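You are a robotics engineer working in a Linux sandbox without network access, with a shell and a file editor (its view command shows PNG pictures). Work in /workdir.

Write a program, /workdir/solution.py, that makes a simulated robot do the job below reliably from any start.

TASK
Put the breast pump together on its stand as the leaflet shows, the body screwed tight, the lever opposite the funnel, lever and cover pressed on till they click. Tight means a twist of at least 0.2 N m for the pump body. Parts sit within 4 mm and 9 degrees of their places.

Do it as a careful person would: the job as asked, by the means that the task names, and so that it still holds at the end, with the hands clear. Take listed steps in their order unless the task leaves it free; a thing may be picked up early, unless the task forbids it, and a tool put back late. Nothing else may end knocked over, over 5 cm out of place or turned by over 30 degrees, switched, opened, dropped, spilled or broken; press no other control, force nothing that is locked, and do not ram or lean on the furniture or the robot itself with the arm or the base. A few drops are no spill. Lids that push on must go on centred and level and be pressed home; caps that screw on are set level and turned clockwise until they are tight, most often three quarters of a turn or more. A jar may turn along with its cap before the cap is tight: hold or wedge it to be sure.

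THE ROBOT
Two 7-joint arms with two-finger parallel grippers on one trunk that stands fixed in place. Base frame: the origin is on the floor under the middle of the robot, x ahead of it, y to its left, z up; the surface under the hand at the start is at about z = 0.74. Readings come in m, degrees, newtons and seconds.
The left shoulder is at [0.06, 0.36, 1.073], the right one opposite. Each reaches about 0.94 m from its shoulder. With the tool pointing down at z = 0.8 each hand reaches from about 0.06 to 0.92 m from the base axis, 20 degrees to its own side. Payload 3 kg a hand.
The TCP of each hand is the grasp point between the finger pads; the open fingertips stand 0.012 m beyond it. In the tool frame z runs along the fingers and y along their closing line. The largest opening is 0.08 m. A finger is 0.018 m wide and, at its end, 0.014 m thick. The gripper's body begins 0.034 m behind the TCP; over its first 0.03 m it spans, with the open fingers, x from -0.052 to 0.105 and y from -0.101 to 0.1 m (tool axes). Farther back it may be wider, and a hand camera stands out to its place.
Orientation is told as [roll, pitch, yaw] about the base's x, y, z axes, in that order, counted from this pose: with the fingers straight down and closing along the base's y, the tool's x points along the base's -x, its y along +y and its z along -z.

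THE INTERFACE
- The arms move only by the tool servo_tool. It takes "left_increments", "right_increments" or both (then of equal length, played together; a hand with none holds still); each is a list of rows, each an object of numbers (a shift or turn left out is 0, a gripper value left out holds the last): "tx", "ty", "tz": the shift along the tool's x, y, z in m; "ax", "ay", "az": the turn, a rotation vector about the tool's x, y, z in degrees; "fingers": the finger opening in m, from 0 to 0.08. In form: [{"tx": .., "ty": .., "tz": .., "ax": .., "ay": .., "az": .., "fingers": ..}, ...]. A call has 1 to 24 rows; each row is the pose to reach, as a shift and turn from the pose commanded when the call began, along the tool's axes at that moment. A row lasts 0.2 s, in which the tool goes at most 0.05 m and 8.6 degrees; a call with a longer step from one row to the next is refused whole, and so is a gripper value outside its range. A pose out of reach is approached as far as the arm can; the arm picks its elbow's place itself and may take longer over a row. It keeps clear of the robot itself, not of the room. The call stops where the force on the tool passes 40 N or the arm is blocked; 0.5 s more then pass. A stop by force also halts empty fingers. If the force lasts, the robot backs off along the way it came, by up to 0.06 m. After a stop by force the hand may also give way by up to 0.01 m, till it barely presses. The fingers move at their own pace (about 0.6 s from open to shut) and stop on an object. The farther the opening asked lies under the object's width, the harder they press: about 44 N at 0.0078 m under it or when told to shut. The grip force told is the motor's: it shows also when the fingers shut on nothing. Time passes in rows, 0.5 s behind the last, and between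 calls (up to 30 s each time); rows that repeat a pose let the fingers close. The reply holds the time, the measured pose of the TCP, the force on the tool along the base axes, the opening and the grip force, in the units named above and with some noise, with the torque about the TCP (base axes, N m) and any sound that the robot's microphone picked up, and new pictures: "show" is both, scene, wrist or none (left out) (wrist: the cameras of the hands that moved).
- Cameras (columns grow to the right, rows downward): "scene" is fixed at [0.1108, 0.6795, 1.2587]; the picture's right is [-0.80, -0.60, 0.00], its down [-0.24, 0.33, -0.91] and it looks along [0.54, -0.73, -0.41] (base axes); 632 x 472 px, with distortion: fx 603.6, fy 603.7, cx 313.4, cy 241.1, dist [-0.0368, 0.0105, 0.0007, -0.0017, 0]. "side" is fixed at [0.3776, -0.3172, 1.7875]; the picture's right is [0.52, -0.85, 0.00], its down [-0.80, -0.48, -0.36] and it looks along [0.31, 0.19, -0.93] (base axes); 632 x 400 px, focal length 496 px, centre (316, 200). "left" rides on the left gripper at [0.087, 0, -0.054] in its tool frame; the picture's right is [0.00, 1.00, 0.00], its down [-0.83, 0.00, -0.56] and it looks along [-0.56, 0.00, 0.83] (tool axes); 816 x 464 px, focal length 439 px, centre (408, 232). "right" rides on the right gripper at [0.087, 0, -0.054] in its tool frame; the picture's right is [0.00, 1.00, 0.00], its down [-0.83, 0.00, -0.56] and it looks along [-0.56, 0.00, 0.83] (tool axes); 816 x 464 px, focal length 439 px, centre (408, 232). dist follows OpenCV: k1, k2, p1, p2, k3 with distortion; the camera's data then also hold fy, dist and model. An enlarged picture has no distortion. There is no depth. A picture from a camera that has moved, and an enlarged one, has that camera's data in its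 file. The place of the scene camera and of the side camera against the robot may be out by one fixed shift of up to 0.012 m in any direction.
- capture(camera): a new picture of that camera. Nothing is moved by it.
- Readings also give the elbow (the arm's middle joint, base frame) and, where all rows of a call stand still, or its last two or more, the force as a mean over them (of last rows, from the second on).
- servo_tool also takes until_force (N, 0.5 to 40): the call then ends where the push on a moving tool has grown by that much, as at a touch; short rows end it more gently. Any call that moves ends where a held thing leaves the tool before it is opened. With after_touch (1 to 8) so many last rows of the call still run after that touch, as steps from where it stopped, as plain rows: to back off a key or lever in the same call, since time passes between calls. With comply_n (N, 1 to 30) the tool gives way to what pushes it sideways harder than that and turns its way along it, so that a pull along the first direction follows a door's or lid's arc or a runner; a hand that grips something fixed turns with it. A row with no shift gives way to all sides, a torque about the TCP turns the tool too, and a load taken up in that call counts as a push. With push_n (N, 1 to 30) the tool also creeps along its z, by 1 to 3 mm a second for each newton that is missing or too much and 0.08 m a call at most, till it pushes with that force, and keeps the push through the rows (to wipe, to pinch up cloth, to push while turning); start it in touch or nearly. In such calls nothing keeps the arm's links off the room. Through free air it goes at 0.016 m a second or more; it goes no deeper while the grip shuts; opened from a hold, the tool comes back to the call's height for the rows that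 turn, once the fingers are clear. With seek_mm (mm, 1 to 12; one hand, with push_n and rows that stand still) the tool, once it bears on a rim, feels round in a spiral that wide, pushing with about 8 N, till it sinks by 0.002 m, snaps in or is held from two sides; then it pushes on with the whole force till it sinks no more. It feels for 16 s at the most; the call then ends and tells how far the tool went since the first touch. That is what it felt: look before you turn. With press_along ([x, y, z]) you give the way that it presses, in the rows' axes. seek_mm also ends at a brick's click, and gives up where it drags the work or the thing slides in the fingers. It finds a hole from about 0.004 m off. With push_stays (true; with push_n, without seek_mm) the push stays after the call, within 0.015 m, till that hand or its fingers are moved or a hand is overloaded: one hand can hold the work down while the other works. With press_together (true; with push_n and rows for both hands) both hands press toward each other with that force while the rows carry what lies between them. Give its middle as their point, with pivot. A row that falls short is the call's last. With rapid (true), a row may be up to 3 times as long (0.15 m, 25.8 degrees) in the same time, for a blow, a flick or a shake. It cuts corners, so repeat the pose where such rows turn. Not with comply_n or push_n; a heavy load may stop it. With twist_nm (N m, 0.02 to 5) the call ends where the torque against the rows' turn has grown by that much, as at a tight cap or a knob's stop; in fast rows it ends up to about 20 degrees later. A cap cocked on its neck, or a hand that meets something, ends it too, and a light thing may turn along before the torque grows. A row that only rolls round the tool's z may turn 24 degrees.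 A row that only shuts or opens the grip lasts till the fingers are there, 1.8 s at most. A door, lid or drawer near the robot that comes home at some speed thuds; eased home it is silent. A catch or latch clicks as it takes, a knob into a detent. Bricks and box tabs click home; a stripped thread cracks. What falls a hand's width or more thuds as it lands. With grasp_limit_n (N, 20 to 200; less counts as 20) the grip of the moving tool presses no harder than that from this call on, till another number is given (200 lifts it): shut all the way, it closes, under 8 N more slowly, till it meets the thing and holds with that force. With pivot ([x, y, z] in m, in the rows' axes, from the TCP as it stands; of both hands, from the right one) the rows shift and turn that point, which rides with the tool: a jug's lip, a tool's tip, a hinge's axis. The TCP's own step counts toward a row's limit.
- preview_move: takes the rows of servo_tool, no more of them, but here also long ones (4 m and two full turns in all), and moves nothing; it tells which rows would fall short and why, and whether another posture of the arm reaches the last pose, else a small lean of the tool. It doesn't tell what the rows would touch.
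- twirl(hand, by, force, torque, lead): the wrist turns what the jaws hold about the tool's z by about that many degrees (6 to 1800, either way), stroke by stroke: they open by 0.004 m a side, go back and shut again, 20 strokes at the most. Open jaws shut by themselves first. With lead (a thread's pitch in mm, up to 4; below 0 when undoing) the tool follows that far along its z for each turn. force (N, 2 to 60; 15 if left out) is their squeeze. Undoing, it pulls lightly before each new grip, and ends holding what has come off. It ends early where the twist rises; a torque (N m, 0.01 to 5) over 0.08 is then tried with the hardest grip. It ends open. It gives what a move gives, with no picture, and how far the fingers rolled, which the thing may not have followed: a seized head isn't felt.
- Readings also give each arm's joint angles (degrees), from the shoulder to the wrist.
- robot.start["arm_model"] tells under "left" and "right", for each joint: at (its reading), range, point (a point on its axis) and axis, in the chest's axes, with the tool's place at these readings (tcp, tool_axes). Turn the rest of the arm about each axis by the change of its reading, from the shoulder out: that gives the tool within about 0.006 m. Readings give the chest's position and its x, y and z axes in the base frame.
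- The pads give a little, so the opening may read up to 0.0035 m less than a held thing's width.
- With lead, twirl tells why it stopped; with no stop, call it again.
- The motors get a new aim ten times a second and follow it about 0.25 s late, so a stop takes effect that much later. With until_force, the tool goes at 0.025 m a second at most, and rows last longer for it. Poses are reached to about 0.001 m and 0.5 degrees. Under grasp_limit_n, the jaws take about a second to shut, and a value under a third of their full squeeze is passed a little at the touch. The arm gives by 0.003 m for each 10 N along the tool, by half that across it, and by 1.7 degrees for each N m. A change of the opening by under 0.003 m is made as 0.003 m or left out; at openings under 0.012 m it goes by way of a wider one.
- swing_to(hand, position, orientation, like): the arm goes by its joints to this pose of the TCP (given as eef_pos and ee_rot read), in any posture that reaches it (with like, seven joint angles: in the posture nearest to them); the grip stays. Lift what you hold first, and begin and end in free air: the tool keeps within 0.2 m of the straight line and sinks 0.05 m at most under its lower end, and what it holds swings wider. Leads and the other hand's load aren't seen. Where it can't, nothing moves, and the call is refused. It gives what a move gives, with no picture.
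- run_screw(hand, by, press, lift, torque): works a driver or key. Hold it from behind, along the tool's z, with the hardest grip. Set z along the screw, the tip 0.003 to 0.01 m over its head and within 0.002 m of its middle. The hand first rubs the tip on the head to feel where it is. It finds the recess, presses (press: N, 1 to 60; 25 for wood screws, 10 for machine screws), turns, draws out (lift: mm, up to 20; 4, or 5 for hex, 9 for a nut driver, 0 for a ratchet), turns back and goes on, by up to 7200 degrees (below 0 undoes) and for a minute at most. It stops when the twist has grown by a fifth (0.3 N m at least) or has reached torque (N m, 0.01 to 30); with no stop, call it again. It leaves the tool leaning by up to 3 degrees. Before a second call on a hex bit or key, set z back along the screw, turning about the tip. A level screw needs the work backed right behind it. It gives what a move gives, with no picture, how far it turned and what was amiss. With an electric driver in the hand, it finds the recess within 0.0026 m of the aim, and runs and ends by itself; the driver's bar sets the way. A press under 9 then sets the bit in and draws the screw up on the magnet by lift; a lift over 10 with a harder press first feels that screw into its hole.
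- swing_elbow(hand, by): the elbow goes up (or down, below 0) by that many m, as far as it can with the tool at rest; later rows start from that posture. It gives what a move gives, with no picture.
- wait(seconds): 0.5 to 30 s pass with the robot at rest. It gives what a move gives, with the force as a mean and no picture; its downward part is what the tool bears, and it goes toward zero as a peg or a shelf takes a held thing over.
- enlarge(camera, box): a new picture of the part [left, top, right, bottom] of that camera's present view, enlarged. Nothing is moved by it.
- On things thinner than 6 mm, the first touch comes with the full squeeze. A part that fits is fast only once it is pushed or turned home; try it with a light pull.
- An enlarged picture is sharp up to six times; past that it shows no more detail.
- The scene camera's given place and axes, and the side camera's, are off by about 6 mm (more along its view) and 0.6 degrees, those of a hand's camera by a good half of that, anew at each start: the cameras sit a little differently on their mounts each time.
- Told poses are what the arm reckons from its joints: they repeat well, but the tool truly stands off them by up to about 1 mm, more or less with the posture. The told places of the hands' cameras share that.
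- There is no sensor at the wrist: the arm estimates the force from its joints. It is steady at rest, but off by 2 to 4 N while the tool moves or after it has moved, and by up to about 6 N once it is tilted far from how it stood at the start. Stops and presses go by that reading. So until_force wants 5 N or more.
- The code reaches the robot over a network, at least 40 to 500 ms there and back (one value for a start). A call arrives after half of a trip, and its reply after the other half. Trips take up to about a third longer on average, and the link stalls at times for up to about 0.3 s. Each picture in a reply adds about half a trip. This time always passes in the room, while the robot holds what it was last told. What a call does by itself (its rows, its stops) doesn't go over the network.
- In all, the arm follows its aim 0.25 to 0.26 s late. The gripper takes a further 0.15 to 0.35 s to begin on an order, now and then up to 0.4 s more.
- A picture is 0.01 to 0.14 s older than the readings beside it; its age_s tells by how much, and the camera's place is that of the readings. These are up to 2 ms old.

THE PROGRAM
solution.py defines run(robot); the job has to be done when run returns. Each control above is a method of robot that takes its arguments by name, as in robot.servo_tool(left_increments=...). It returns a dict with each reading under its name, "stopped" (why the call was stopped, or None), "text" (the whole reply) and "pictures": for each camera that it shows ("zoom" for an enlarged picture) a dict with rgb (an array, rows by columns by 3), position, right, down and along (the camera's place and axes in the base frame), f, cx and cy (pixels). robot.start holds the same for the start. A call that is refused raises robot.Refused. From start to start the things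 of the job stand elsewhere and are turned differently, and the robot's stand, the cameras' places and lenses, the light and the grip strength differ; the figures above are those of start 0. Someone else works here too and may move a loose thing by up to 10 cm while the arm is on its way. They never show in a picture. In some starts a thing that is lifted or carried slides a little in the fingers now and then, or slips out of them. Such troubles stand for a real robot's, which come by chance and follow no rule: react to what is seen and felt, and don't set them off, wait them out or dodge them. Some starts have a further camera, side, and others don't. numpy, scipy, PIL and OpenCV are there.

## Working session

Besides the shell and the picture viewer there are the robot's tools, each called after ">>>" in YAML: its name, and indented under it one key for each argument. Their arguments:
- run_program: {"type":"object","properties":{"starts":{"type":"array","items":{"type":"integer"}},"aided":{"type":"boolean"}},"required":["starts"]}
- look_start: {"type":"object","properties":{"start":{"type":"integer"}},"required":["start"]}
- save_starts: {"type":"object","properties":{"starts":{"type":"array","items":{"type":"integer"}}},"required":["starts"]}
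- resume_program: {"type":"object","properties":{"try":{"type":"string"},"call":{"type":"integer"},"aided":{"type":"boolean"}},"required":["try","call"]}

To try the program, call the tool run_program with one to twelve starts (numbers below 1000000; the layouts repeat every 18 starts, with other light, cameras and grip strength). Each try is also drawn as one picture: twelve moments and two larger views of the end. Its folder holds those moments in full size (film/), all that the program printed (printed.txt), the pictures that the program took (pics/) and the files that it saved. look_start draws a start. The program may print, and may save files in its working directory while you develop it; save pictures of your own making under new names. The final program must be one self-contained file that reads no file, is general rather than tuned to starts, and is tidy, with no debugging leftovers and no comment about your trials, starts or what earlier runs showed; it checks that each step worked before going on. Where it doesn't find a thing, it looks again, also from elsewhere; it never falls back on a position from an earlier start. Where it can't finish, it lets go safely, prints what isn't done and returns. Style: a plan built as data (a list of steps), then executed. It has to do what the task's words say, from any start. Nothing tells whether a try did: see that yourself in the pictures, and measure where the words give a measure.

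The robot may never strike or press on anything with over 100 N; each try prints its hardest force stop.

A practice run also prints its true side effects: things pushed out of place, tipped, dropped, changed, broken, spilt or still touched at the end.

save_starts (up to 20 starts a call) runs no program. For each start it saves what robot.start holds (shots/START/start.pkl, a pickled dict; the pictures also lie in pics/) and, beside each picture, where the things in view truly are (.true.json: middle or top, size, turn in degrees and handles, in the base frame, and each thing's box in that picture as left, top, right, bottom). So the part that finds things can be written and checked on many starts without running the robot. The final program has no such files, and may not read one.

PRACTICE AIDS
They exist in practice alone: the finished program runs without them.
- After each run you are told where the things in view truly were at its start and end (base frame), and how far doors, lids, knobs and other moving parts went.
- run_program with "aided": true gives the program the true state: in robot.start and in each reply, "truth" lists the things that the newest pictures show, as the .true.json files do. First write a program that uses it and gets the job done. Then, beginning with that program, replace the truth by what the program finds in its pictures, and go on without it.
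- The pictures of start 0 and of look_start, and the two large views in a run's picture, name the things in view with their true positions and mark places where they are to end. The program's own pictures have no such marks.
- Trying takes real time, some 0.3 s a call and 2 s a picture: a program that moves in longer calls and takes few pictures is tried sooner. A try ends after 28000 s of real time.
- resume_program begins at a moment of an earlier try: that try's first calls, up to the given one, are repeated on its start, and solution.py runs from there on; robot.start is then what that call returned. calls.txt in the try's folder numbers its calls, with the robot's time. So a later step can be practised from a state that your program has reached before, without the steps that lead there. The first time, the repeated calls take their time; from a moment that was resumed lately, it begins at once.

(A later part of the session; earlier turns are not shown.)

```bash
cd /workdir && wc -l src/*.py && cat src/a_geometry.py src/b_shapes.py
```

```text
  322 src/a_geometry.py
   58 src/b_shapes.py
  179 src/c_fit.py
  140 src/d_find.py
  219 src/e_arm.py
  164 src/f_hand.py
  216 src/g_scene.py
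  210 src/h_fetch.py
  386 src/i_job.py
   50 src/z_plan.py
 1944 total
"""Puts the breast pump together on its stand.

The parts are known by their shapes. Both hand cameras survey the table, and the outlines of the
shapes are fitted to the pictures. Grasps, hand-overs and arm postures are chosen by testing
candidates for reach and clearance. PLAN, at the end of the file, lists the leaflet's steps.
Lengths are in metres, except in the tables of shapes, where they are in millimetres.
"""
import itertools
from contextlib import suppress
from dataclasses import dataclass, field
from functools import cache, cached_property

import cv2
import numpy as np
from scipy import ndimage
from scipy.spatial import ConvexHull, cKDTree
from scipy.spatial.transform import Rotation

MM = 1e-3
DEG = np.pi / 180
TABLE = 0.74
X, Y, Z = np.eye(3)


# ------------------------------------------------------------------ frames

def norm(v):
    return np.linalg.norm(v, axis=-1)


def unit(v):
    return v / np.maximum(norm(v), 1e-12)[..., None]


def frame(position=(0, 0, 0), rotation=np.eye(3)):
    pose = np.eye(4)
    pose[:3, :3], pose[:3, 3] = rotation, position
    return pose


def turn(axis, degrees, about=(0, 0, 0)):
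    rotation = Rotation.from_rotvec(np.asarray(axis, float) * degrees * DEG).as_matrix()
    return frame(about - rotation @ about, rotation)


def twist(six, about=(0, 0, 0)):
    """A shift and a rotation vector (radians) about a point, as a frame."""
    return frame(six[:3]) @ turn(six[3:], 1 / DEG, about)


def inv(pose):
    return np.linalg.inv(pose)


def carry(pose, points):
    """Points moved by one pose, or by each of a stack of poses."""
    return points @ np.swapaxes(pose[..., :3, :3], -1, -2) + pose[..., None, :3, 3]


def spot(pose, point):
    return pose[..., :3, :3] @ point + pose[..., :3, 3]


def angle(a, b):
    return np.degrees(np.arccos(np.clip((unit(a) * unit(b)).sum(-1), -1, 1)))


def turn_onto(a, b, about=(0, 0, 0)):
    """The least turn that takes direction a to direction b."""
    axis = np.cross(a, b)
    if norm(axis) < 1e-9:
        axis = np.cross(a, X if abs(a[0]) < 0.9 else Y)
    return turn(unit(axis), angle(a, b), about)


def difference(start, end):
    """Shift and rotation vector (degrees) from one pose to another, in the first one's axes."""
    step = inv(start) @ end
    return step[:3, 3], Rotation.from_matrix(step[:3, :3]).as_rotvec(degrees=True)


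def bearing(direction):
    return np.degrees(np.arctan2(direction[..., 1], direction[..., 0]))


def wrap(degrees):
    return (degrees + 180) % 360 - 180


def fractions(length, step):
    count = max(1, int(round(length / step)))
    return (np.arange(count) + 0.5) / count


# ------------------------------------------------------------------ solids

class Lathe:
    """A profile of (radius, height) pairs, counter-clockwise, swept round the z axis."""

    def __init__(self, profile, place=np.eye(4), rings=True):
        self.profile = np.array(profile, float) * MM
        self.place, self.back, self.rings = place, inv(place), rings
        self.side = np.roll(self.profile, -1, 0) - self.profile
        self.normal = unit(self.side[:, ::-1] * [1, -1])

    def distance(self, points):
        local = carry(self.back, points)
        r = np.hypot(local[..., 0], local[..., 1])[..., None] - self.profile[:, 0] + 1e-9
        z = local[..., 2, None] - self.profile[:, 1]
        dr, dz = self.side.T
        along = np.clip((r * dr + z * dz) / (dr * dr + dz * dz), 0, 1)
        crossed = ((z >= 0) != (z >= dz)) & ((r * dz - z * dr) * dz < 0)
        return np.hypot(r - along * dr, z - along * dz).min(-1) * (1 - 2 * (crossed.sum(-1) % 2))

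    def surface(self, step):
        rings = []
        for start, side in zip(self.profile, self.side):
            for share in np.arange(0, 1, 1 / np.ceil(norm(side) / step)):
                r, z = start + share * side
                if r > 0:
                    a = 2 * np.pi * fractions(max(2 * np.pi * r, 8 * step), step)
                    rings.append(np.c_[r * np.cos(a), r * np.sin(a), np.full(len(a), z)])
        return carry(self.place, np.vstack(rings))

    def chunks(self):
        """Sets of points whose convex hulls make up the solid."""
        a = 2 * np.pi * fractions(20, 1)
        rings = [carry(self.place, np.c_[r * np.cos(a), r * np.sin(a), np.full(len(a), z)]) for r, z in self.profile]
        return [np.vstack([rings[k - 1], rings[k]]) for k in range(len(rings)) if self.side[k - 1, 1] > 0]

    def outline(self, eye, step):
        """Points on the edges that face the eye, their tangents and their outward directions."""
        eye = spot(self.back, eye)
        found = [np.zeros((0, 9))]
        for k, (r, z) in enumerate(self.profile):
            before, after = self.normal[k - 1], self.normal[k]
            if r > 0 and self.rings:
                a = 2 * np.pi * fractions(2 * np.pi * r, step)
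                out = np.c_[np.cos(a), np.sin(a), 0 * a]
                faces = [n[0] * (out @ eye - r) + n[1] * (eye[2] - z) > 0 for n in (before, after)]
                convex = before[0] * after[1] - before[1] * after[0] > 0
                sharp = before @ after < 0.6
                seen = convex & ((faces[0] != faces[1]) | (sharp & faces[0]))
                lift = unit(before + after)
                found.append(np.c_[r * out + z * Z, np.cross(Z, out), lift[0] * out + lift[1] * Z][seen])
            if after[0] > 0.2:
                cosine = (r - after[1] * (eye[2] - z) / after[0]) / max(np.hypot(*eye[:2]), 1e-9)
                line = (r, z) + fractions(norm(self.side[k]), step)[:, None] * self.side[k]
                for sign in (-1, 1) if abs(cosine) < 0.98 else ():
                    a = np.arctan2(eye[1], eye[0]) + sign * np.arccos(cosine)
                    plane = np.array([[np.cos(a), np.sin(a), 0], Z])
                    found.append(np.c_[line @ plane, np.tile(np.r_[self.side[k] @ plane, after @ plane], (len(line), 1))])
        found = np.vstack(found)
        axes = self.place[:3, :3].T
        return np.c_[carry(self.place, found[:, :3]), unit(found[:, 3:6] @ axes), unit(found[:, 6:] @ axes)]

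    def hides(self, points, eye):
        p = carry(self.back, points)
        d = spot(self.back, eye) - p
        nr, nz = self.normal.T
        rest, slope = (self.normal * self.profile).sum(1) - nz * p[:, 2:], nz * d[:, 2:]
        dd, pd, pp = ((u[:, :2] * v[:, :2]).sum(1)[:, None] for u, v in ((d, d), (p, d), (p, p)))
        a, b, c = nr ** 2 * dd - slope ** 2 + 1e-30, nr ** 2 * pd + rest * slope, nr ** 2 * pp - rest ** 2
        root = np.sqrt(np.maximum(b * b - a * c, 0))
        hidden = np.zeros(len(p), bool)
        for t in (np.clip((-b - root) / a, 0, 1), np.clip((-b + root) / a, 0, 1)):
            r = np.sqrt(np.maximum(pp + t * (2 * pd + t * dd), 0)) - self.profile[:, 0]
            z = p[:, 2:] + t * d[:, 2:] - self.profile[:, 1]
            along = (r * self.side[:, 0] + z * self.side[:, 1]) / (self.side ** 2).sum(1)
            hidden |= ((t > 0) & (np.abs(r * nr + z * nz) < 1e-5) & (along >= 0) & (along <= 1)).any(1)
        return hidden


class Hull:
    """The convex hull of some corners."""

    def __init__(self, corners):
        self.corners = np.array(corners, float) * MM
        hull = ConvexHull(self.corners)
        self.triangles = self.corners[hull.simplices]
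        self.planes = np.unique(hull.equations.round(7), axis=0)
        self.edges = []
        for i, neighbours in enumerate(hull.neighbors):
            for k, j in enumerate(neighbours):
                normals = hull.equations[[i, j], :3]
                if i < j and normals[0] @ normals[1] < 0.999:
                    self.edges.append((self.corners[np.delete(hull.simplices[i], k)], normals))

    def distance(self, points):
        return (points @ self.planes[:, :3].T + self.planes[:, 3]).max(-1)

    def surface(self, step):
        points = []
        for a, b, c in self.triangles:
            count = int(max(norm(a - b), norm(b - c), norm(c - a)) / step) + 1
            i, j = np.triu_indices(count + 1)
            points.append(a + np.outer(i / count, b - a) + np.outer(1 - j / count, c - a))
        points = np.vstack([self.corners] + points)
        return points[np.unique((points / step).round(), axis=0, return_index=True)[1]]

    def chunks(self):
        return [self.corners]

    def outline(self, eye, step):
        found = [np.zeros((0, 9))]
        for (a, b), normals in self.edges:
            if (normals @ (eye - a) > 0).any():
                line = a + np.outer(fractions(norm(b - a), step), b - a)
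                found.append(np.c_[line, np.tile(np.r_[unit(b - a), unit(normals.sum(0))], (len(line), 1))])
        return np.vstack(found)

    def hides(self, points, eye):
        start = points @ self.planes[:, :3].T + self.planes[:, 3]
        change = self.planes[:, :3] @ eye + self.planes[:, 3] - start
        t = -start / np.where(change == 0, 1e-12, change)
        return np.where(change < 0, t, 0).max(1, initial=0) < np.where(change >= 0, t, 1).min(1, initial=1)


def box(x, y, z):
    return list(itertools.product(x, y, z))


def band(line, thickness, width):
    """An oval rod along a line of (x, z) points."""
    line = np.array([(x, 0, z) for x, z in line], float)
    oval = np.diag([1, width / thickness, 1, 1])
    return [Lathe([(0, 0), (thickness / 2, 0), (thickness / 2, norm(b - a)), (0, norm(b - a))],
                  frame(a * MM) @ turn_onto(Z, b - a) @ oval, rings=False) for a, b in zip(line, line[1:])]


@dataclass(eq=False)
class Shape:
    pieces: list
    colour: str = ""
    round: bool = True
    step: float = 2 * MM
    soft: bool = False

    def distance(self, points):
        return np.min([piece.distance(points) for piece in self.pieces], axis=0)

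    def hides(self, points, eye):
        ray, offset = unit(eye - points), self.centre - points
        closest = np.maximum((offset * ray).sum(1), 0)[:, None] * ray
        near = np.flatnonzero(norm(offset - closest) < self.radius)
        hidden = np.zeros(len(points), bool)
        for piece in self.pieces if len(near) else ():
            hidden[near] |= piece.hides(points[near], eye)
        return hidden

    def outline(self, eye, spacing=1):
        found = np.vstack([piece.outline(eye, self.step * spacing) for piece in self.pieces])
        found = found[~self.hides(found[:, :3] + 0.3 * MM * found[:, 6:], eye)]
        return found[:, :3], found[:, 3:6]

    @cached_property
    def points(self):
        return np.vstack([piece.surface(2 * self.step) for piece in self.pieces])

    @cached_property
    def grid(self):
        cell = self.step * 0.7
        low, high = self.points.min(0) - 20 * cell, self.points.max(0) + 20 * cell
        nodes = np.stack(np.meshgrid(*(np.arange(a, b, cell) for a, b in zip(low, high)), indexing="ij"), axis=-1)
        return low, cell, np.array([self.distance(layer) for layer in nodes], np.float32)

    def field(self, points):
        """The distance, read from a table; it levels off far from the shape."""
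        low, cell, distances = self.grid
        return ndimage.map_coordinates(distances, ((points - low) / cell).T, order=1, cval=19 * cell)

    @cached_property
    def chunks(self):
        return [chunk for piece in self.pieces for chunk in piece.chunks()]

    @cached_property
    def centre(self):
        return (self.points.min(0) + self.points.max(0)) / 2

    @cached_property
    def radius(self):
        return norm(self.points - self.centre).max() + MM

    @cached_property
    def rests(self):
        """Poses in which the shape can lie on a plane through the origin, the upright one first."""
        points = np.vstack([piece.surface(self.step / 2) for piece in self.pieces])
        corners = points[ConvexHull(points).vertices] - points.mean(0)
        downs = np.array([spot(turn(Z, 360 * share) @ turn(Y, slope), -Z) for slope in range(0, 181, 3)
                          for share in fractions(0 if self.round else 120 * np.sin(slope * DEG), 1)])
        heights = (downs @ corners.T).max(1)
        rests = []
        for k, near in enumerate(cKDTree(downs).query_ball_point(downs, 0.13 if self.round else 0.4)):
            if near[np.argmin(heights[near])] == k:
                pose = turn_onto(downs[k], -Z)
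                rests.append(frame(-np.r_[spot(pose, self.centre)[:2], carry(pose, points)[:, 2].min()]) @ pose)
        return rests


@dataclass(eq=False)
class Thing:
    """A shape in its place. `squash` is how a grip deforms it, in its own axes."""
    shape: Shape
    pose: np.ndarray
    squash: np.ndarray = field(default_factory=lambda: np.eye(4))

    @property
    def centre(self):
        return spot(self.pose, self.shape.centre)

    @property
    def points(self):
        return carry(self.pose, self.shape.points)

    def distance(self, points):
        return self.shape.distance(carry(inv(self.pose), points))

    def hides(self, points, eye):
        back = inv(self.pose)
        return self.shape.hides(carry(back, points), spot(back, eye))


# ------------------------------------------------------------------ the parts

PORT = frame(np.array([52, 0, 69.2]) * MM) @ turn(Y, 45)
HANDLE = [(-23.2, 15.9), (-37, 15.1), (-48.8, 7), (-57, -9.6), (-61, -33.6), (-60.5, -55), (-63.7, -72)]

SHAPES = {
    "leaflet": Shape([Hull(box((-96, -92), (-210, 210), (3,)) + box((64, 68), (-210, 210), (265,))),
                      Hull(box((-94, 96), (-210, 210), (0, 2)))], "white", round=False, step=6 * MM),
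    "block": Shape([Hull(box((-28, 28), (-90, 90), (0, 22)))], "wood", round=False, step=3 * MM),
    "post": Shape([Hull(box((-34, 34), (-38, 38), (0, 8))), Lathe([(0, 8), (21, 8), (21, 92), (19.5, 94), (0, 94)])],
                  "wood", round=False, step=2.5 * MM),
    "stand": Shape([Lathe([(0, 0), (57.8, 0), (57.9, 6.5), (32, 10), (32, 44.6), (30.8, 46), (29.5, 46), (27.1, 42.5),
                           (27.1, 12), (0, 12)])], "purple", step=3 * MM),
    "bottle": Shape([Lathe([(0, 0), (23.5, 0), (26.5, 3.3), (26.5, 68.5), (25.2, 71.5), (18.5, 80), (18.5, 94), (16, 94),
                            (16, 80), (0, 80)])], "white", soft=True),
    "valve": Shape([Lathe([(0, 0), (13.7, 0), (15.2, 2), (15.2, 12), (18, 12), (18, 14), (8, 14), (8, 23.5), (5.9, 24),
                           (5.9, 3), (0, 3)])], "yellow", step=1.5 * MM),
    "body": Shape([Lathe([(20, 0), (23.4, 0), (23.4, 16.7), (22, 18), (13, 18), (13, 58), (25, 58), (25, 70), (22, 70),
                          (22, 80), (18.9, 80), (18.9, 62), (9, 62), (9, 16), (20, 16)]),
                   Lathe([(0, -56.5), (12.5, -56.5), (12.5, -20), (13.4, -20), (13.4, 0), (11.7, 0), (10.1, -2.5),
                          (10.1, -20), (0, -20)], PORT)], "white", round=False),
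    "diaphragm": Shape([Lathe([(0, 0), (16.3, 0), (18.2, 2.5), (18.2, 16), (21.5, 16), (21.5, 23), (20.5, 24),
                               (16.4, 24), (14, 19.7), (14, 4.3), (0, 4.3)])], "green", soft=True),
    "stem": Shape([Lathe([(0, 0), (13.3, 0), (13.3, 3), (6, 3), (6, 41.2), (3.7, 45.7), (0, 45.7)])],
                  "yellow", step=1.5 * MM),
    "lever": Shape([Lathe([(23.4, 0), (25.5, 0), (25.5, 21.3), (24, 22.8), (6.8, 22.8), (6.8, 19), (22.3, 19), (22.3, 2)])]
                   + band(HANDLE, 8.2, 16), "purple", round=False),
    "funnel": Shape([Lathe([(7.4, 0), (8.5, 0), (9.8, 2), (9.8, 18), (12.5, 18), (12.5, 30.5), (27.9, 51), (29.9, 51),
                            (29.9, 53), (27.9, 53), (27.9, 59), (26, 59), (26, 53), (7.4, 29)])], "white"),
    "cushion": Shape([Lathe([(4.5, 0), (5.9, 0), (6.8, 1.6), (6.8, 14), (24.4, 37.4), (24.4, 44), (22, 44), (22, 40),
                             (4.5, 17)])], "pink", soft=True),
    "cover": Shape([Lathe([(28.5, 0), (31, 0), (31, 9), (30, 10), (9, 10), (9, 22), (7.5, 24), (0, 24), (0, 7),
                           (28.5, 7)])], "white"),
}
FIXTURES = ("leaflet", "block", "post")
PERCHES = {"lever": [frame((21 * MM, 0, 75 * MM))]}

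# The gripper in the tool's axes. A finger is drawn with its pad at y = 0.
PAD = Shape([Hull(box((-8.4, 8.4), (0, 9.5), (-5.2, 9.7)) + box((-6.1, 6.1), (0, 9.5), (12,)))], step=0.7 * MM)
FINGER = Shape([Hull(box((-9, 9), (0, 14.5), (-5.5, 10)) + box((-7, 7), (0, 14.5), (12,))),
                Hull(box((-9, 9), (8.5, 16), (-5.5,)) + box((-10.5, 10.5), (12, 26), (-21, -36)))])
PALM = Shape([Hull(box((-18, 18), (-101, 101), (-34,)) + box((-27, 27), (-104, 104), (-80, -102))),
              Hull(box((-53, -27), (-22, 22), (-84, -44))),
              Hull(box((72,), (-14, 14), (-62,)) + box((94,), (-14, 14), (-46,)) + box((108,), (-14, 14), (-67,))
                   + box((87,), (-14, 14), (-83,))),
              Hull(box((82,), (-7, 7), (-76, -64)) + box((25,), (-7, 7), (-102, -90))),
              Lathe([(0, -150), (46, -150), (46, -100), (33, -92), (0, -92)]),
              Hull(box((-25, 25), (-90, 90), (-135, -102)))], step=4 * MM)


def fingers(tool, width, shape=FINGER):
    return [Thing(shape, tool @ turn(Z, side) @ frame(Y * width / 2)) for side in (0, 180)]


def gripper(tool, width):
    return fingers(tool, width) + [Thing(PALM, tool)]
```

```bash
cd /workdir && cat src/c_fit.py src/d_find.py
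```

```text
# ------------------------------------------------------------------ fitting outlines to pictures

def slack(shift, rise, lean, spin):
    """How far a pose is expected to be off: sideways and upward in mm, leaning and spinning in degrees."""
    return np.array([shift * MM, shift * MM, rise * MM, lean * DEG, lean * DEG, spin * DEG])


FIXED = slack(1e-3, 1e-3, 1e-3, 1e-3)
STANDING = slack(8, 0.4, 0.2, 15)
LYING = slack(8, 1.5, 4, 15)
LOOSE = slack(5, 5, 8, 8)
POSTURE = slack(0.5, 0.5, 0.06, 0.06)
MOUNT = slack(4, 4, 0.5, 0.5)


@dataclass(eq=False)
class Camera:
    """Holds the correction from a camera's told pose to its true one."""
    mount: np.ndarray = field(default_factory=lambda: np.eye(4))


class View:
    def __init__(self, picture, camera, blockers=(), play=POSTURE):
        self.picture, self.camera, self.blockers, self.play = picture, camera, list(blockers), play
        self.f, self.middle = picture["f"], np.array([picture["cx"], picture["cy"]]) - 0.5
        axes = Rotation.from_matrix(np.c_[picture["right"], picture["down"], picture["along"]]).as_matrix()
        self.told = frame(picture["position"], axes)
        self.size = np.array(picture["rgb"].shape[1::-1])
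        self.nudge = np.eye(4)

    @property
    def pose(self):
        return self.told @ self.camera.mount @ self.nudge

    @cached_property
    def tones(self):
        return np.log(cv2.GaussianBlur(np.asarray(self.picture["rgb"], np.float32), (0, 0), 0.7) + 120)

    @cached_property
    def grain(self):
        return np.median(norm(self.tones[2::4, ::4] - self.tones[:-2:4, ::4]))

    def project(self, points):
        local = carry(inv(self.pose), np.atleast_2d(points))
        depth = np.maximum(local[:, 2], 1e-3)
        return self.middle + self.f * local[:, :2] / depth[:, None], depth

    def covers(self, pixels, border=3):
        return ((pixels > border) & (pixels < self.size - 1 - border)).all(-1)


class Trace:
    """A thing's outline in one view, and the picture's edges found across it."""

    def __init__(self, thing, view, others, reach, spacing=1):
        self.thing, self.view = thing, view
        eye, form = view.pose[:3, 3], thing.pose @ thing.squash
        local, tangents = thing.shape.outline(spot(inv(form), eye), spacing)
        points = carry(form, local)
        pixels, depth = view.project(points)
        along = view.project(carry(form, local + tangents * 0.1 * MM))[0] - pixels
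        seen = np.flatnonzero(view.covers(pixels) & (norm(along) * depth > 0.02 * MM * view.f))
        for other in view.blockers + [t for t in others if t is not thing]:
            if len(seen):
                seen = seen[~other.hides(points[seen] + unit(eye - points[seen]) * MM, eye)]
        self.local, self.pixels = carry(thing.squash, local[seen]), pixels[seen]
        self.across = unit(along[seen])[:, ::-1] * [1, -1]
        self.scale = depth[seen] / view.f
        if len(seen):
            self.offsets, self.strength = self.edges(int(np.clip(reach / np.median(self.scale), 5, 70)))

    def edges(self, span, keep=6):
        steps = np.arange(-span - 2, span + 3)
        line = self.pixels[:, None] + steps[:, None] * self.across[:, None]
        sideways = (self.across[:, ::-1] * [1, -1] * np.clip(0.35 * MM / self.scale, 0.5, 2)[:, None])[:, None]
        tones = np.mean([cv2.remap(self.view.tones, (line + k * sideways).astype(np.float32), None, cv2.INTER_CUBIC,
                                   borderMode=cv2.BORDER_REPLICATE) for k in range(-2, 3)], axis=0)
        slope = norm(tones[:, 2:] - tones[:, :-2])
        low, mid, high = slope[:, :-2], slope[:, 1:-1], slope[:, 2:]
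        floor = 3 * self.view.grain + 0.012 + 0.35 * ndimage.maximum_filter1d(mid, 9, axis=1)
        strength = np.where((mid > low) & (mid >= high), mid ** 3 / (mid ** 3 + floor ** 3), 0)
        offsets = steps[2:-2] + np.clip(0.5 * (high - low) / np.maximum(2 * mid - low - high, 1e-9), -0.5, 0.5)
        best = np.argsort(-strength, axis=1)[:, :keep]
        return np.take_along_axis(offsets, best, 1), np.take_along_axis(strength, best, 1)

    def misses(self, blur):
        """The outline's points now, how far the edges lie from them, and how well each edge matches."""
        points = carry(self.thing.pose, self.local)
        pixels = self.view.project(points)[0]
        moved = ((pixels - self.pixels) * self.across).sum(1)
        miss = (self.offsets - moved[:, None]) * self.scale[:, None]
        blur = np.hypot(blur, 0.5 * self.scale)
        return points, pixels, miss, self.strength * np.exp(-0.5 * (miss / blur[:, None]) ** 2), blur

    def pull(self, blur):
        points, pixels, miss, match, blur = self.misses(blur)
        total = match.sum(1)
        slant = ((pixels - self.view.middle) * self.across).sum(1) / self.view.f
        direction = np.c_[self.across, -slant] @ self.view.pose[:3, :3].T
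        return points, direction, (match * miss).sum(1) / (total + 1e-9), 0.15 * total / (total + 0.15) / blur ** 2

    def support(self):
        return self.misses(0.4 * MM)[3].max(1)


def fit(groups, views, others=(), reach=6 * MM, spacing=1, cameras=(), anchors=(), rounds=3):
    """Moves groups of things, given as (things, slack), till their outlines lie on the views' edges.

    Listed cameras have their mounts corrected too; anchors are (thing, view) pairs known to be in place.
    Returns the traces of the things.
    """
    owner = {thing: k for k, (things, _) in enumerate(groups) for thing in things}
    blocks = list(range(len(groups))) + list(views) + list(cameras)
    columns = {block: np.arange(6 * k, 6 * k + 6) for k, block in enumerate(blocks)}
    prior = np.concatenate([s for _, s in groups] + [v.play for v in views] + [MOUNT] * len(cameras)) ** -2.0
    gone = np.zeros(len(prior))
    scene = list(owner) + [thing for thing in others if thing not in owner]
    for view in views:
        view.nudge = np.eye(4)
    for lap in range(rounds):
        span = max(reach / 2 ** lap, 1.5 * MM)
        traces = [Trace(thing, view, scene, span, spacing) for thing in owner for view in views
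                  if view.covers(view.project(thing.shape.points[::40] @ thing.pose[:3, :3].T + thing.pose[:3, 3])[0]).any()]
        traces = [t for t in traces + [Trace(thing, view, (), span) for thing, view in anchors] if len(t.local) > 5]
        for blur in np.geomspace(span / 2.5, max(span / 10, 0.2 * MM), 7):
            pivots = [things[0].centre for things, _ in groups]
            matrix, vector = np.diag(prior), -prior * gone
            for k, (things, _) in enumerate(groups):
                if all(thing.shape.round for thing in things):
                    spin = np.r_[0, 0, 0, things[0].pose[:3, 2]]
                    matrix[np.ix_(columns[k], columns[k])] += 1e7 * np.outer(spin, spin)
            for trace in traces:
                points, direction, miss, weight = trace.pull(blur)
                eye = trace.view.pose
                by_eye = -np.c_[direction @ eye[:3, :3], np.cross(points - eye[:3, 3], direction) @ eye[:3, :3]]
                terms = {trace.view.camera: by_eye, trace.view: by_eye}
                if trace.thing in owner:
                    terms[owner[trace.thing]] = np.c_[direction, np.cross(points - pivots[owner[trace.thing]], direction)]
                used = np.concatenate([columns[block] for block in terms if block in columns])
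                slopes = np.hstack([term for block, term in terms.items() if block in columns])
                matrix[np.ix_(used, used)] += slopes.T @ (slopes * weight[:, None])
                vector[used] += slopes.T @ (weight * miss)
            step = 1.4 * np.linalg.solve(matrix, vector)
            gone += step
            for thing, k in owner.items():
                thing.pose = twist(step[columns[k]], pivots[k]) @ thing.pose
            for view in views:
                view.nudge = view.nudge @ twist(step[columns[view]])
            for camera in cameras:
                camera.mount = camera.mount @ twist(step[columns[camera]])
    return traces


def support(traces, things):
    """The share of the things' visible outlines that lies on edges."""
    matches = np.concatenate([np.zeros(3)] + [trace.support() for trace in traces if trace.thing in things])
    return matches.mean()


def nudges(size):
    return [np.eye(4)] + [frame(sign * size * axis) for axis in (X, Y) for sign in (-1, 1)]


def refit(things, play, views, others, changes, enough=0.6):
    """Fits a group from several changes of its pose, till one is supported well enough; keeps the best."""
    starts, best = [thing.pose for thing in things], (-1, None)
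    for change, reach in [(changes[0], 2.5 * MM)] + [(change, 6 * MM) for change in changes]:
        for thing, start in zip(things, starts):
            thing.pose = change @ start
        found = support(fit([(things, play)], views, others, reach), things)
        if found > best[0] + 0.025:
            best = found, [thing.pose for thing in things]
        if best[0] > enough:
            break
    for thing, pose in zip(things, best[1]):
        thing.pose = pose
    return best[0]


# ------------------------------------------------------------------ finding things on the table

# Red against blue, and green against both, as logarithms counted from the table's own hue.
HUES = {"table": (0, 0), "white": (0.3, 0), "purple": (0.17, -0.5), "yellow": (1.5, 0.9), "green": (0.07, 0.5),
        "pink": (0.75, -0.7), "wood": (0.92, 0.11)}
LABEL = {colour: k + 1 for k, colour in enumerate(HUES)}
CELL, CORNER, CELLS = 3 * MM, np.array([0.15, -0.84]), (350, 560)
LEVELS = np.arange(3, 100, 8) * MM


def silhouette(view, things, border=5):
    mask = np.zeros(view.size[::-1], np.uint8)
    for thing, chunk in ((thing, chunk) for thing in things for chunk in thing.shape.chunks):
        pixels, depth = view.project(carry(thing.pose, chunk))
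        if (depth > 0.01).sum() > 2:
            cv2.fillConvexPoly(mask, cv2.convexHull(pixels[depth > 0.01].clip(-2e4, 2e4).astype(np.int32)), 1)
    return cv2.dilate(mask, np.ones((2 * border + 1,) * 2)) > 0


def map_to_view(view, height=0):
    back = inv(view.pose)
    lens = np.array([[view.f, 0, view.middle[0]], [0, view.f, view.middle[1]], [0, 0, 1]])
    return lens @ np.c_[back[:3, :2] * CELL, spot(back, np.r_[CORNER, TABLE + height])]


def from_above(view, image, height=0):
    return cv2.warpPerspective(image, map_to_view(view, height), CELLS, flags=cv2.INTER_NEAREST | cv2.WARP_INVERSE_MAP)


def colour_labels(view):
    tones = np.log(cv2.GaussianBlur(np.asarray(view.picture["rgb"], np.float32), (0, 0), 1) + 4)
    hues = tones @ np.array([[1, -1], [0, 2], [-1, -1]], np.float32)
    hidden = silhouette(view, view.blockers)
    plain = hues[~hidden & (np.abs(hues[..., 1] - np.median(hues[::5, ::5, 1])) < 0.15)][::7]
    hues -= np.median(plain[plain[:, 0] < np.percentile(plain[:, 0], 12) + 0.17], axis=0)
    nearest = np.argmin([(hues[..., 0] - a) ** 2 + (hues[..., 1] - b) ** 2 for a, b in HUES.values()], axis=0)
    return np.where(hidden, 0, nearest + 1).astype(np.uint8)


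def share_of(colours, thing, view, labels):
    """How much of a thing's place in a view has one of the colours; nothing, if too little of it shows."""
    inside = labels[ndimage.binary_erosion(silhouette(view, [thing], 0), iterations=2) & (labels > 0)]
    return np.isin(inside, [LABEL[colour] for colour in colours]).mean() if len(inside) > 150 else 0


def vanished(thing, view, labels):
    return share_of(["table"], thing, view, labels) > 0.6


class Overview:
    """Maps of where each colour stands over the table, voted from several views."""

    def __init__(self, views):
        self.views, self.labels = views, [colour_labels(view) for view in views]
        bare = np.any([from_above(v, labels) == LABEL["table"] for v, labels in zip(views, self.labels)], axis=0)
        patches = ndimage.label(ndimage.binary_opening(bare, iterations=3))[0]
        cells = np.argwhere(patches == np.argmax(np.bincount(patches.ravel(), minlength=2)[1:]) + 1)
        self.top = np.zeros(bare.shape, np.uint8)
        if len(cells):
            cv2.fillConvexPoly(self.top, cv2.convexHull(cells[:, ::-1].astype(np.int32)), 1)
        for view, labels in zip(views, self.labels):
            beyond = cv2.warpPerspective(self.top, map_to_view(view), labels.shape[::-1]) == 0
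            labels[beyond & np.isin(labels, (LABEL["white"], LABEL["wood"]))] = 0

    def leave_out(self, things):
        for view, labels in zip(self.views, self.labels):
            labels[silhouette(view, things)] = 0

    def agreement(self, thing):
        """How well a thing's silhouettes coincide with the patches of its colour."""
        both = either = 0
        for view, labels in zip(self.views, self.labels):
            inside = silhouette(view, [thing], 0)
            near = cv2.dilate(inside.view(np.uint8), np.ones((25, 25))) > 0
            inside, coloured, bare = inside[near], labels[near] == LABEL[thing.shape.colour], labels[near] == LABEL["table"]
            both += (inside & coloured).sum()
            either += (inside & bare | coloured).sum() + 0.15 * (inside & ~bare & ~coloured).sum()
        return both / (either + 50)

    def maps(self, colour):
        layers = []
        for height in LEVELS:
            votes = np.array([from_above(view, labels, height) for view, labels in zip(self.views, self.labels)])
            yes, no = ((votes == LABEL[c]).sum(0, dtype=np.float32) for c in (colour, "table"))
            layers.append(np.minimum((yes - 2 * no) / (yes + 2 * no + 1), self.top))
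        return np.maximum.accumulate(layers)


def guesses(shape, rests, maps, most):
    """The poses whose footprints best match the map, with their scores."""
    half = int(shape.radius / CELL) + 6
    found = []
    for rest in rests:
        level = min(np.searchsorted(LEVELS, carry(rest, shape.points)[:, 2].max()), len(maps)) - 1
        plan = np.pad(maps[level], half)
        spins = np.arange(0, 1 if shape.round else 360, min(15, 1 / shape.radius))
        best, chosen = np.full(maps[0].shape, -1, np.float32), np.zeros(maps[0].shape)
        for spin in spins:
            print_ = np.zeros((2 * half + 1,) * 2, np.uint8)
            cells = (carry(turn(Z, spin) @ rest, shape.points)[:, :2] / CELL).round().astype(int) + half
            print_[cells[:, 1], cells[:, 0]] = 1
            gap = np.ones((int(3 * shape.step / CELL) // 2 * 2 + 1,) * 2)
            inside = ndimage.binary_fill_holes(cv2.morphologyEx(print_, cv2.MORPH_CLOSE, gap))
            halo = ndimage.binary_dilation(inside, iterations=5) & ~ndimage.binary_dilation(inside)
            score = cv2.matchTemplate(plan, (inside / inside.sum() - 0.7 * halo / halo.sum()).astype(np.float32), cv2.TM_CCORR)
            chosen[score > best] = spin
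            best = np.maximum(best, score)
        for row, column in np.argwhere((best == ndimage.maximum_filter(best, 9)) & (best > 0.25)):
            place = frame(np.r_[CORNER + CELL * np.array([column, row]), TABLE])
            found.append((best[row, column], place @ turn(Z, chosen[row, column]) @ rest))
    return sorted(found, key=lambda guess: -guess[0])[:most]


def resting_slack(thing):
    return STANDING if abs(thing.pose[2, 2]) > 0.999 else LYING


def find(names, overview, known):
    """Looks for the named things. Each goes where its outline fits best and nothing fits better."""
    maps, offers, found = {}, [], {}
    overview.leave_out(known)
    for name in names:
        shape = SHAPES[name]
        if shape.colour not in maps:
            maps[shape.colour] = overview.maps(shape.colour)
        rests = shape.rests[:1] if name in FIXTURES else shape.rests + PERCHES.get(name, [])
        rivals = sum(SHAPES[other].colour == shape.colour for other in names)
        for score, pose in guesses(shape, rests, maps[shape.colour][:1 if name in FIXTURES else None], min(rivals, 3) * len(rests)):
            thing = Thing(shape, pose)
            traces = fit([([thing], resting_slack(thing))], overview.views, known, 10 * MM, spacing=2)
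            thing.dbg = (support(traces, [thing]), overview.agreement(thing))  # dev
            offers.append((support(traces, [thing]) + overview.agreement(thing), name, thing))
    for merit, name, thing in sorted(offers, key=lambda offer: -offer[0]):
        taken = any((other.distance(thing.points) < 2 * MM).mean() > 0.1 for other in found.values())
        if merit > 1.05 and name not in found and not taken:
            found[name] = thing
    log("find", [(name, thing.dbg, found.get(name) is thing) for merit, name, thing in offers if merit > 1.2 or found.get(name) is thing])
    return found
```

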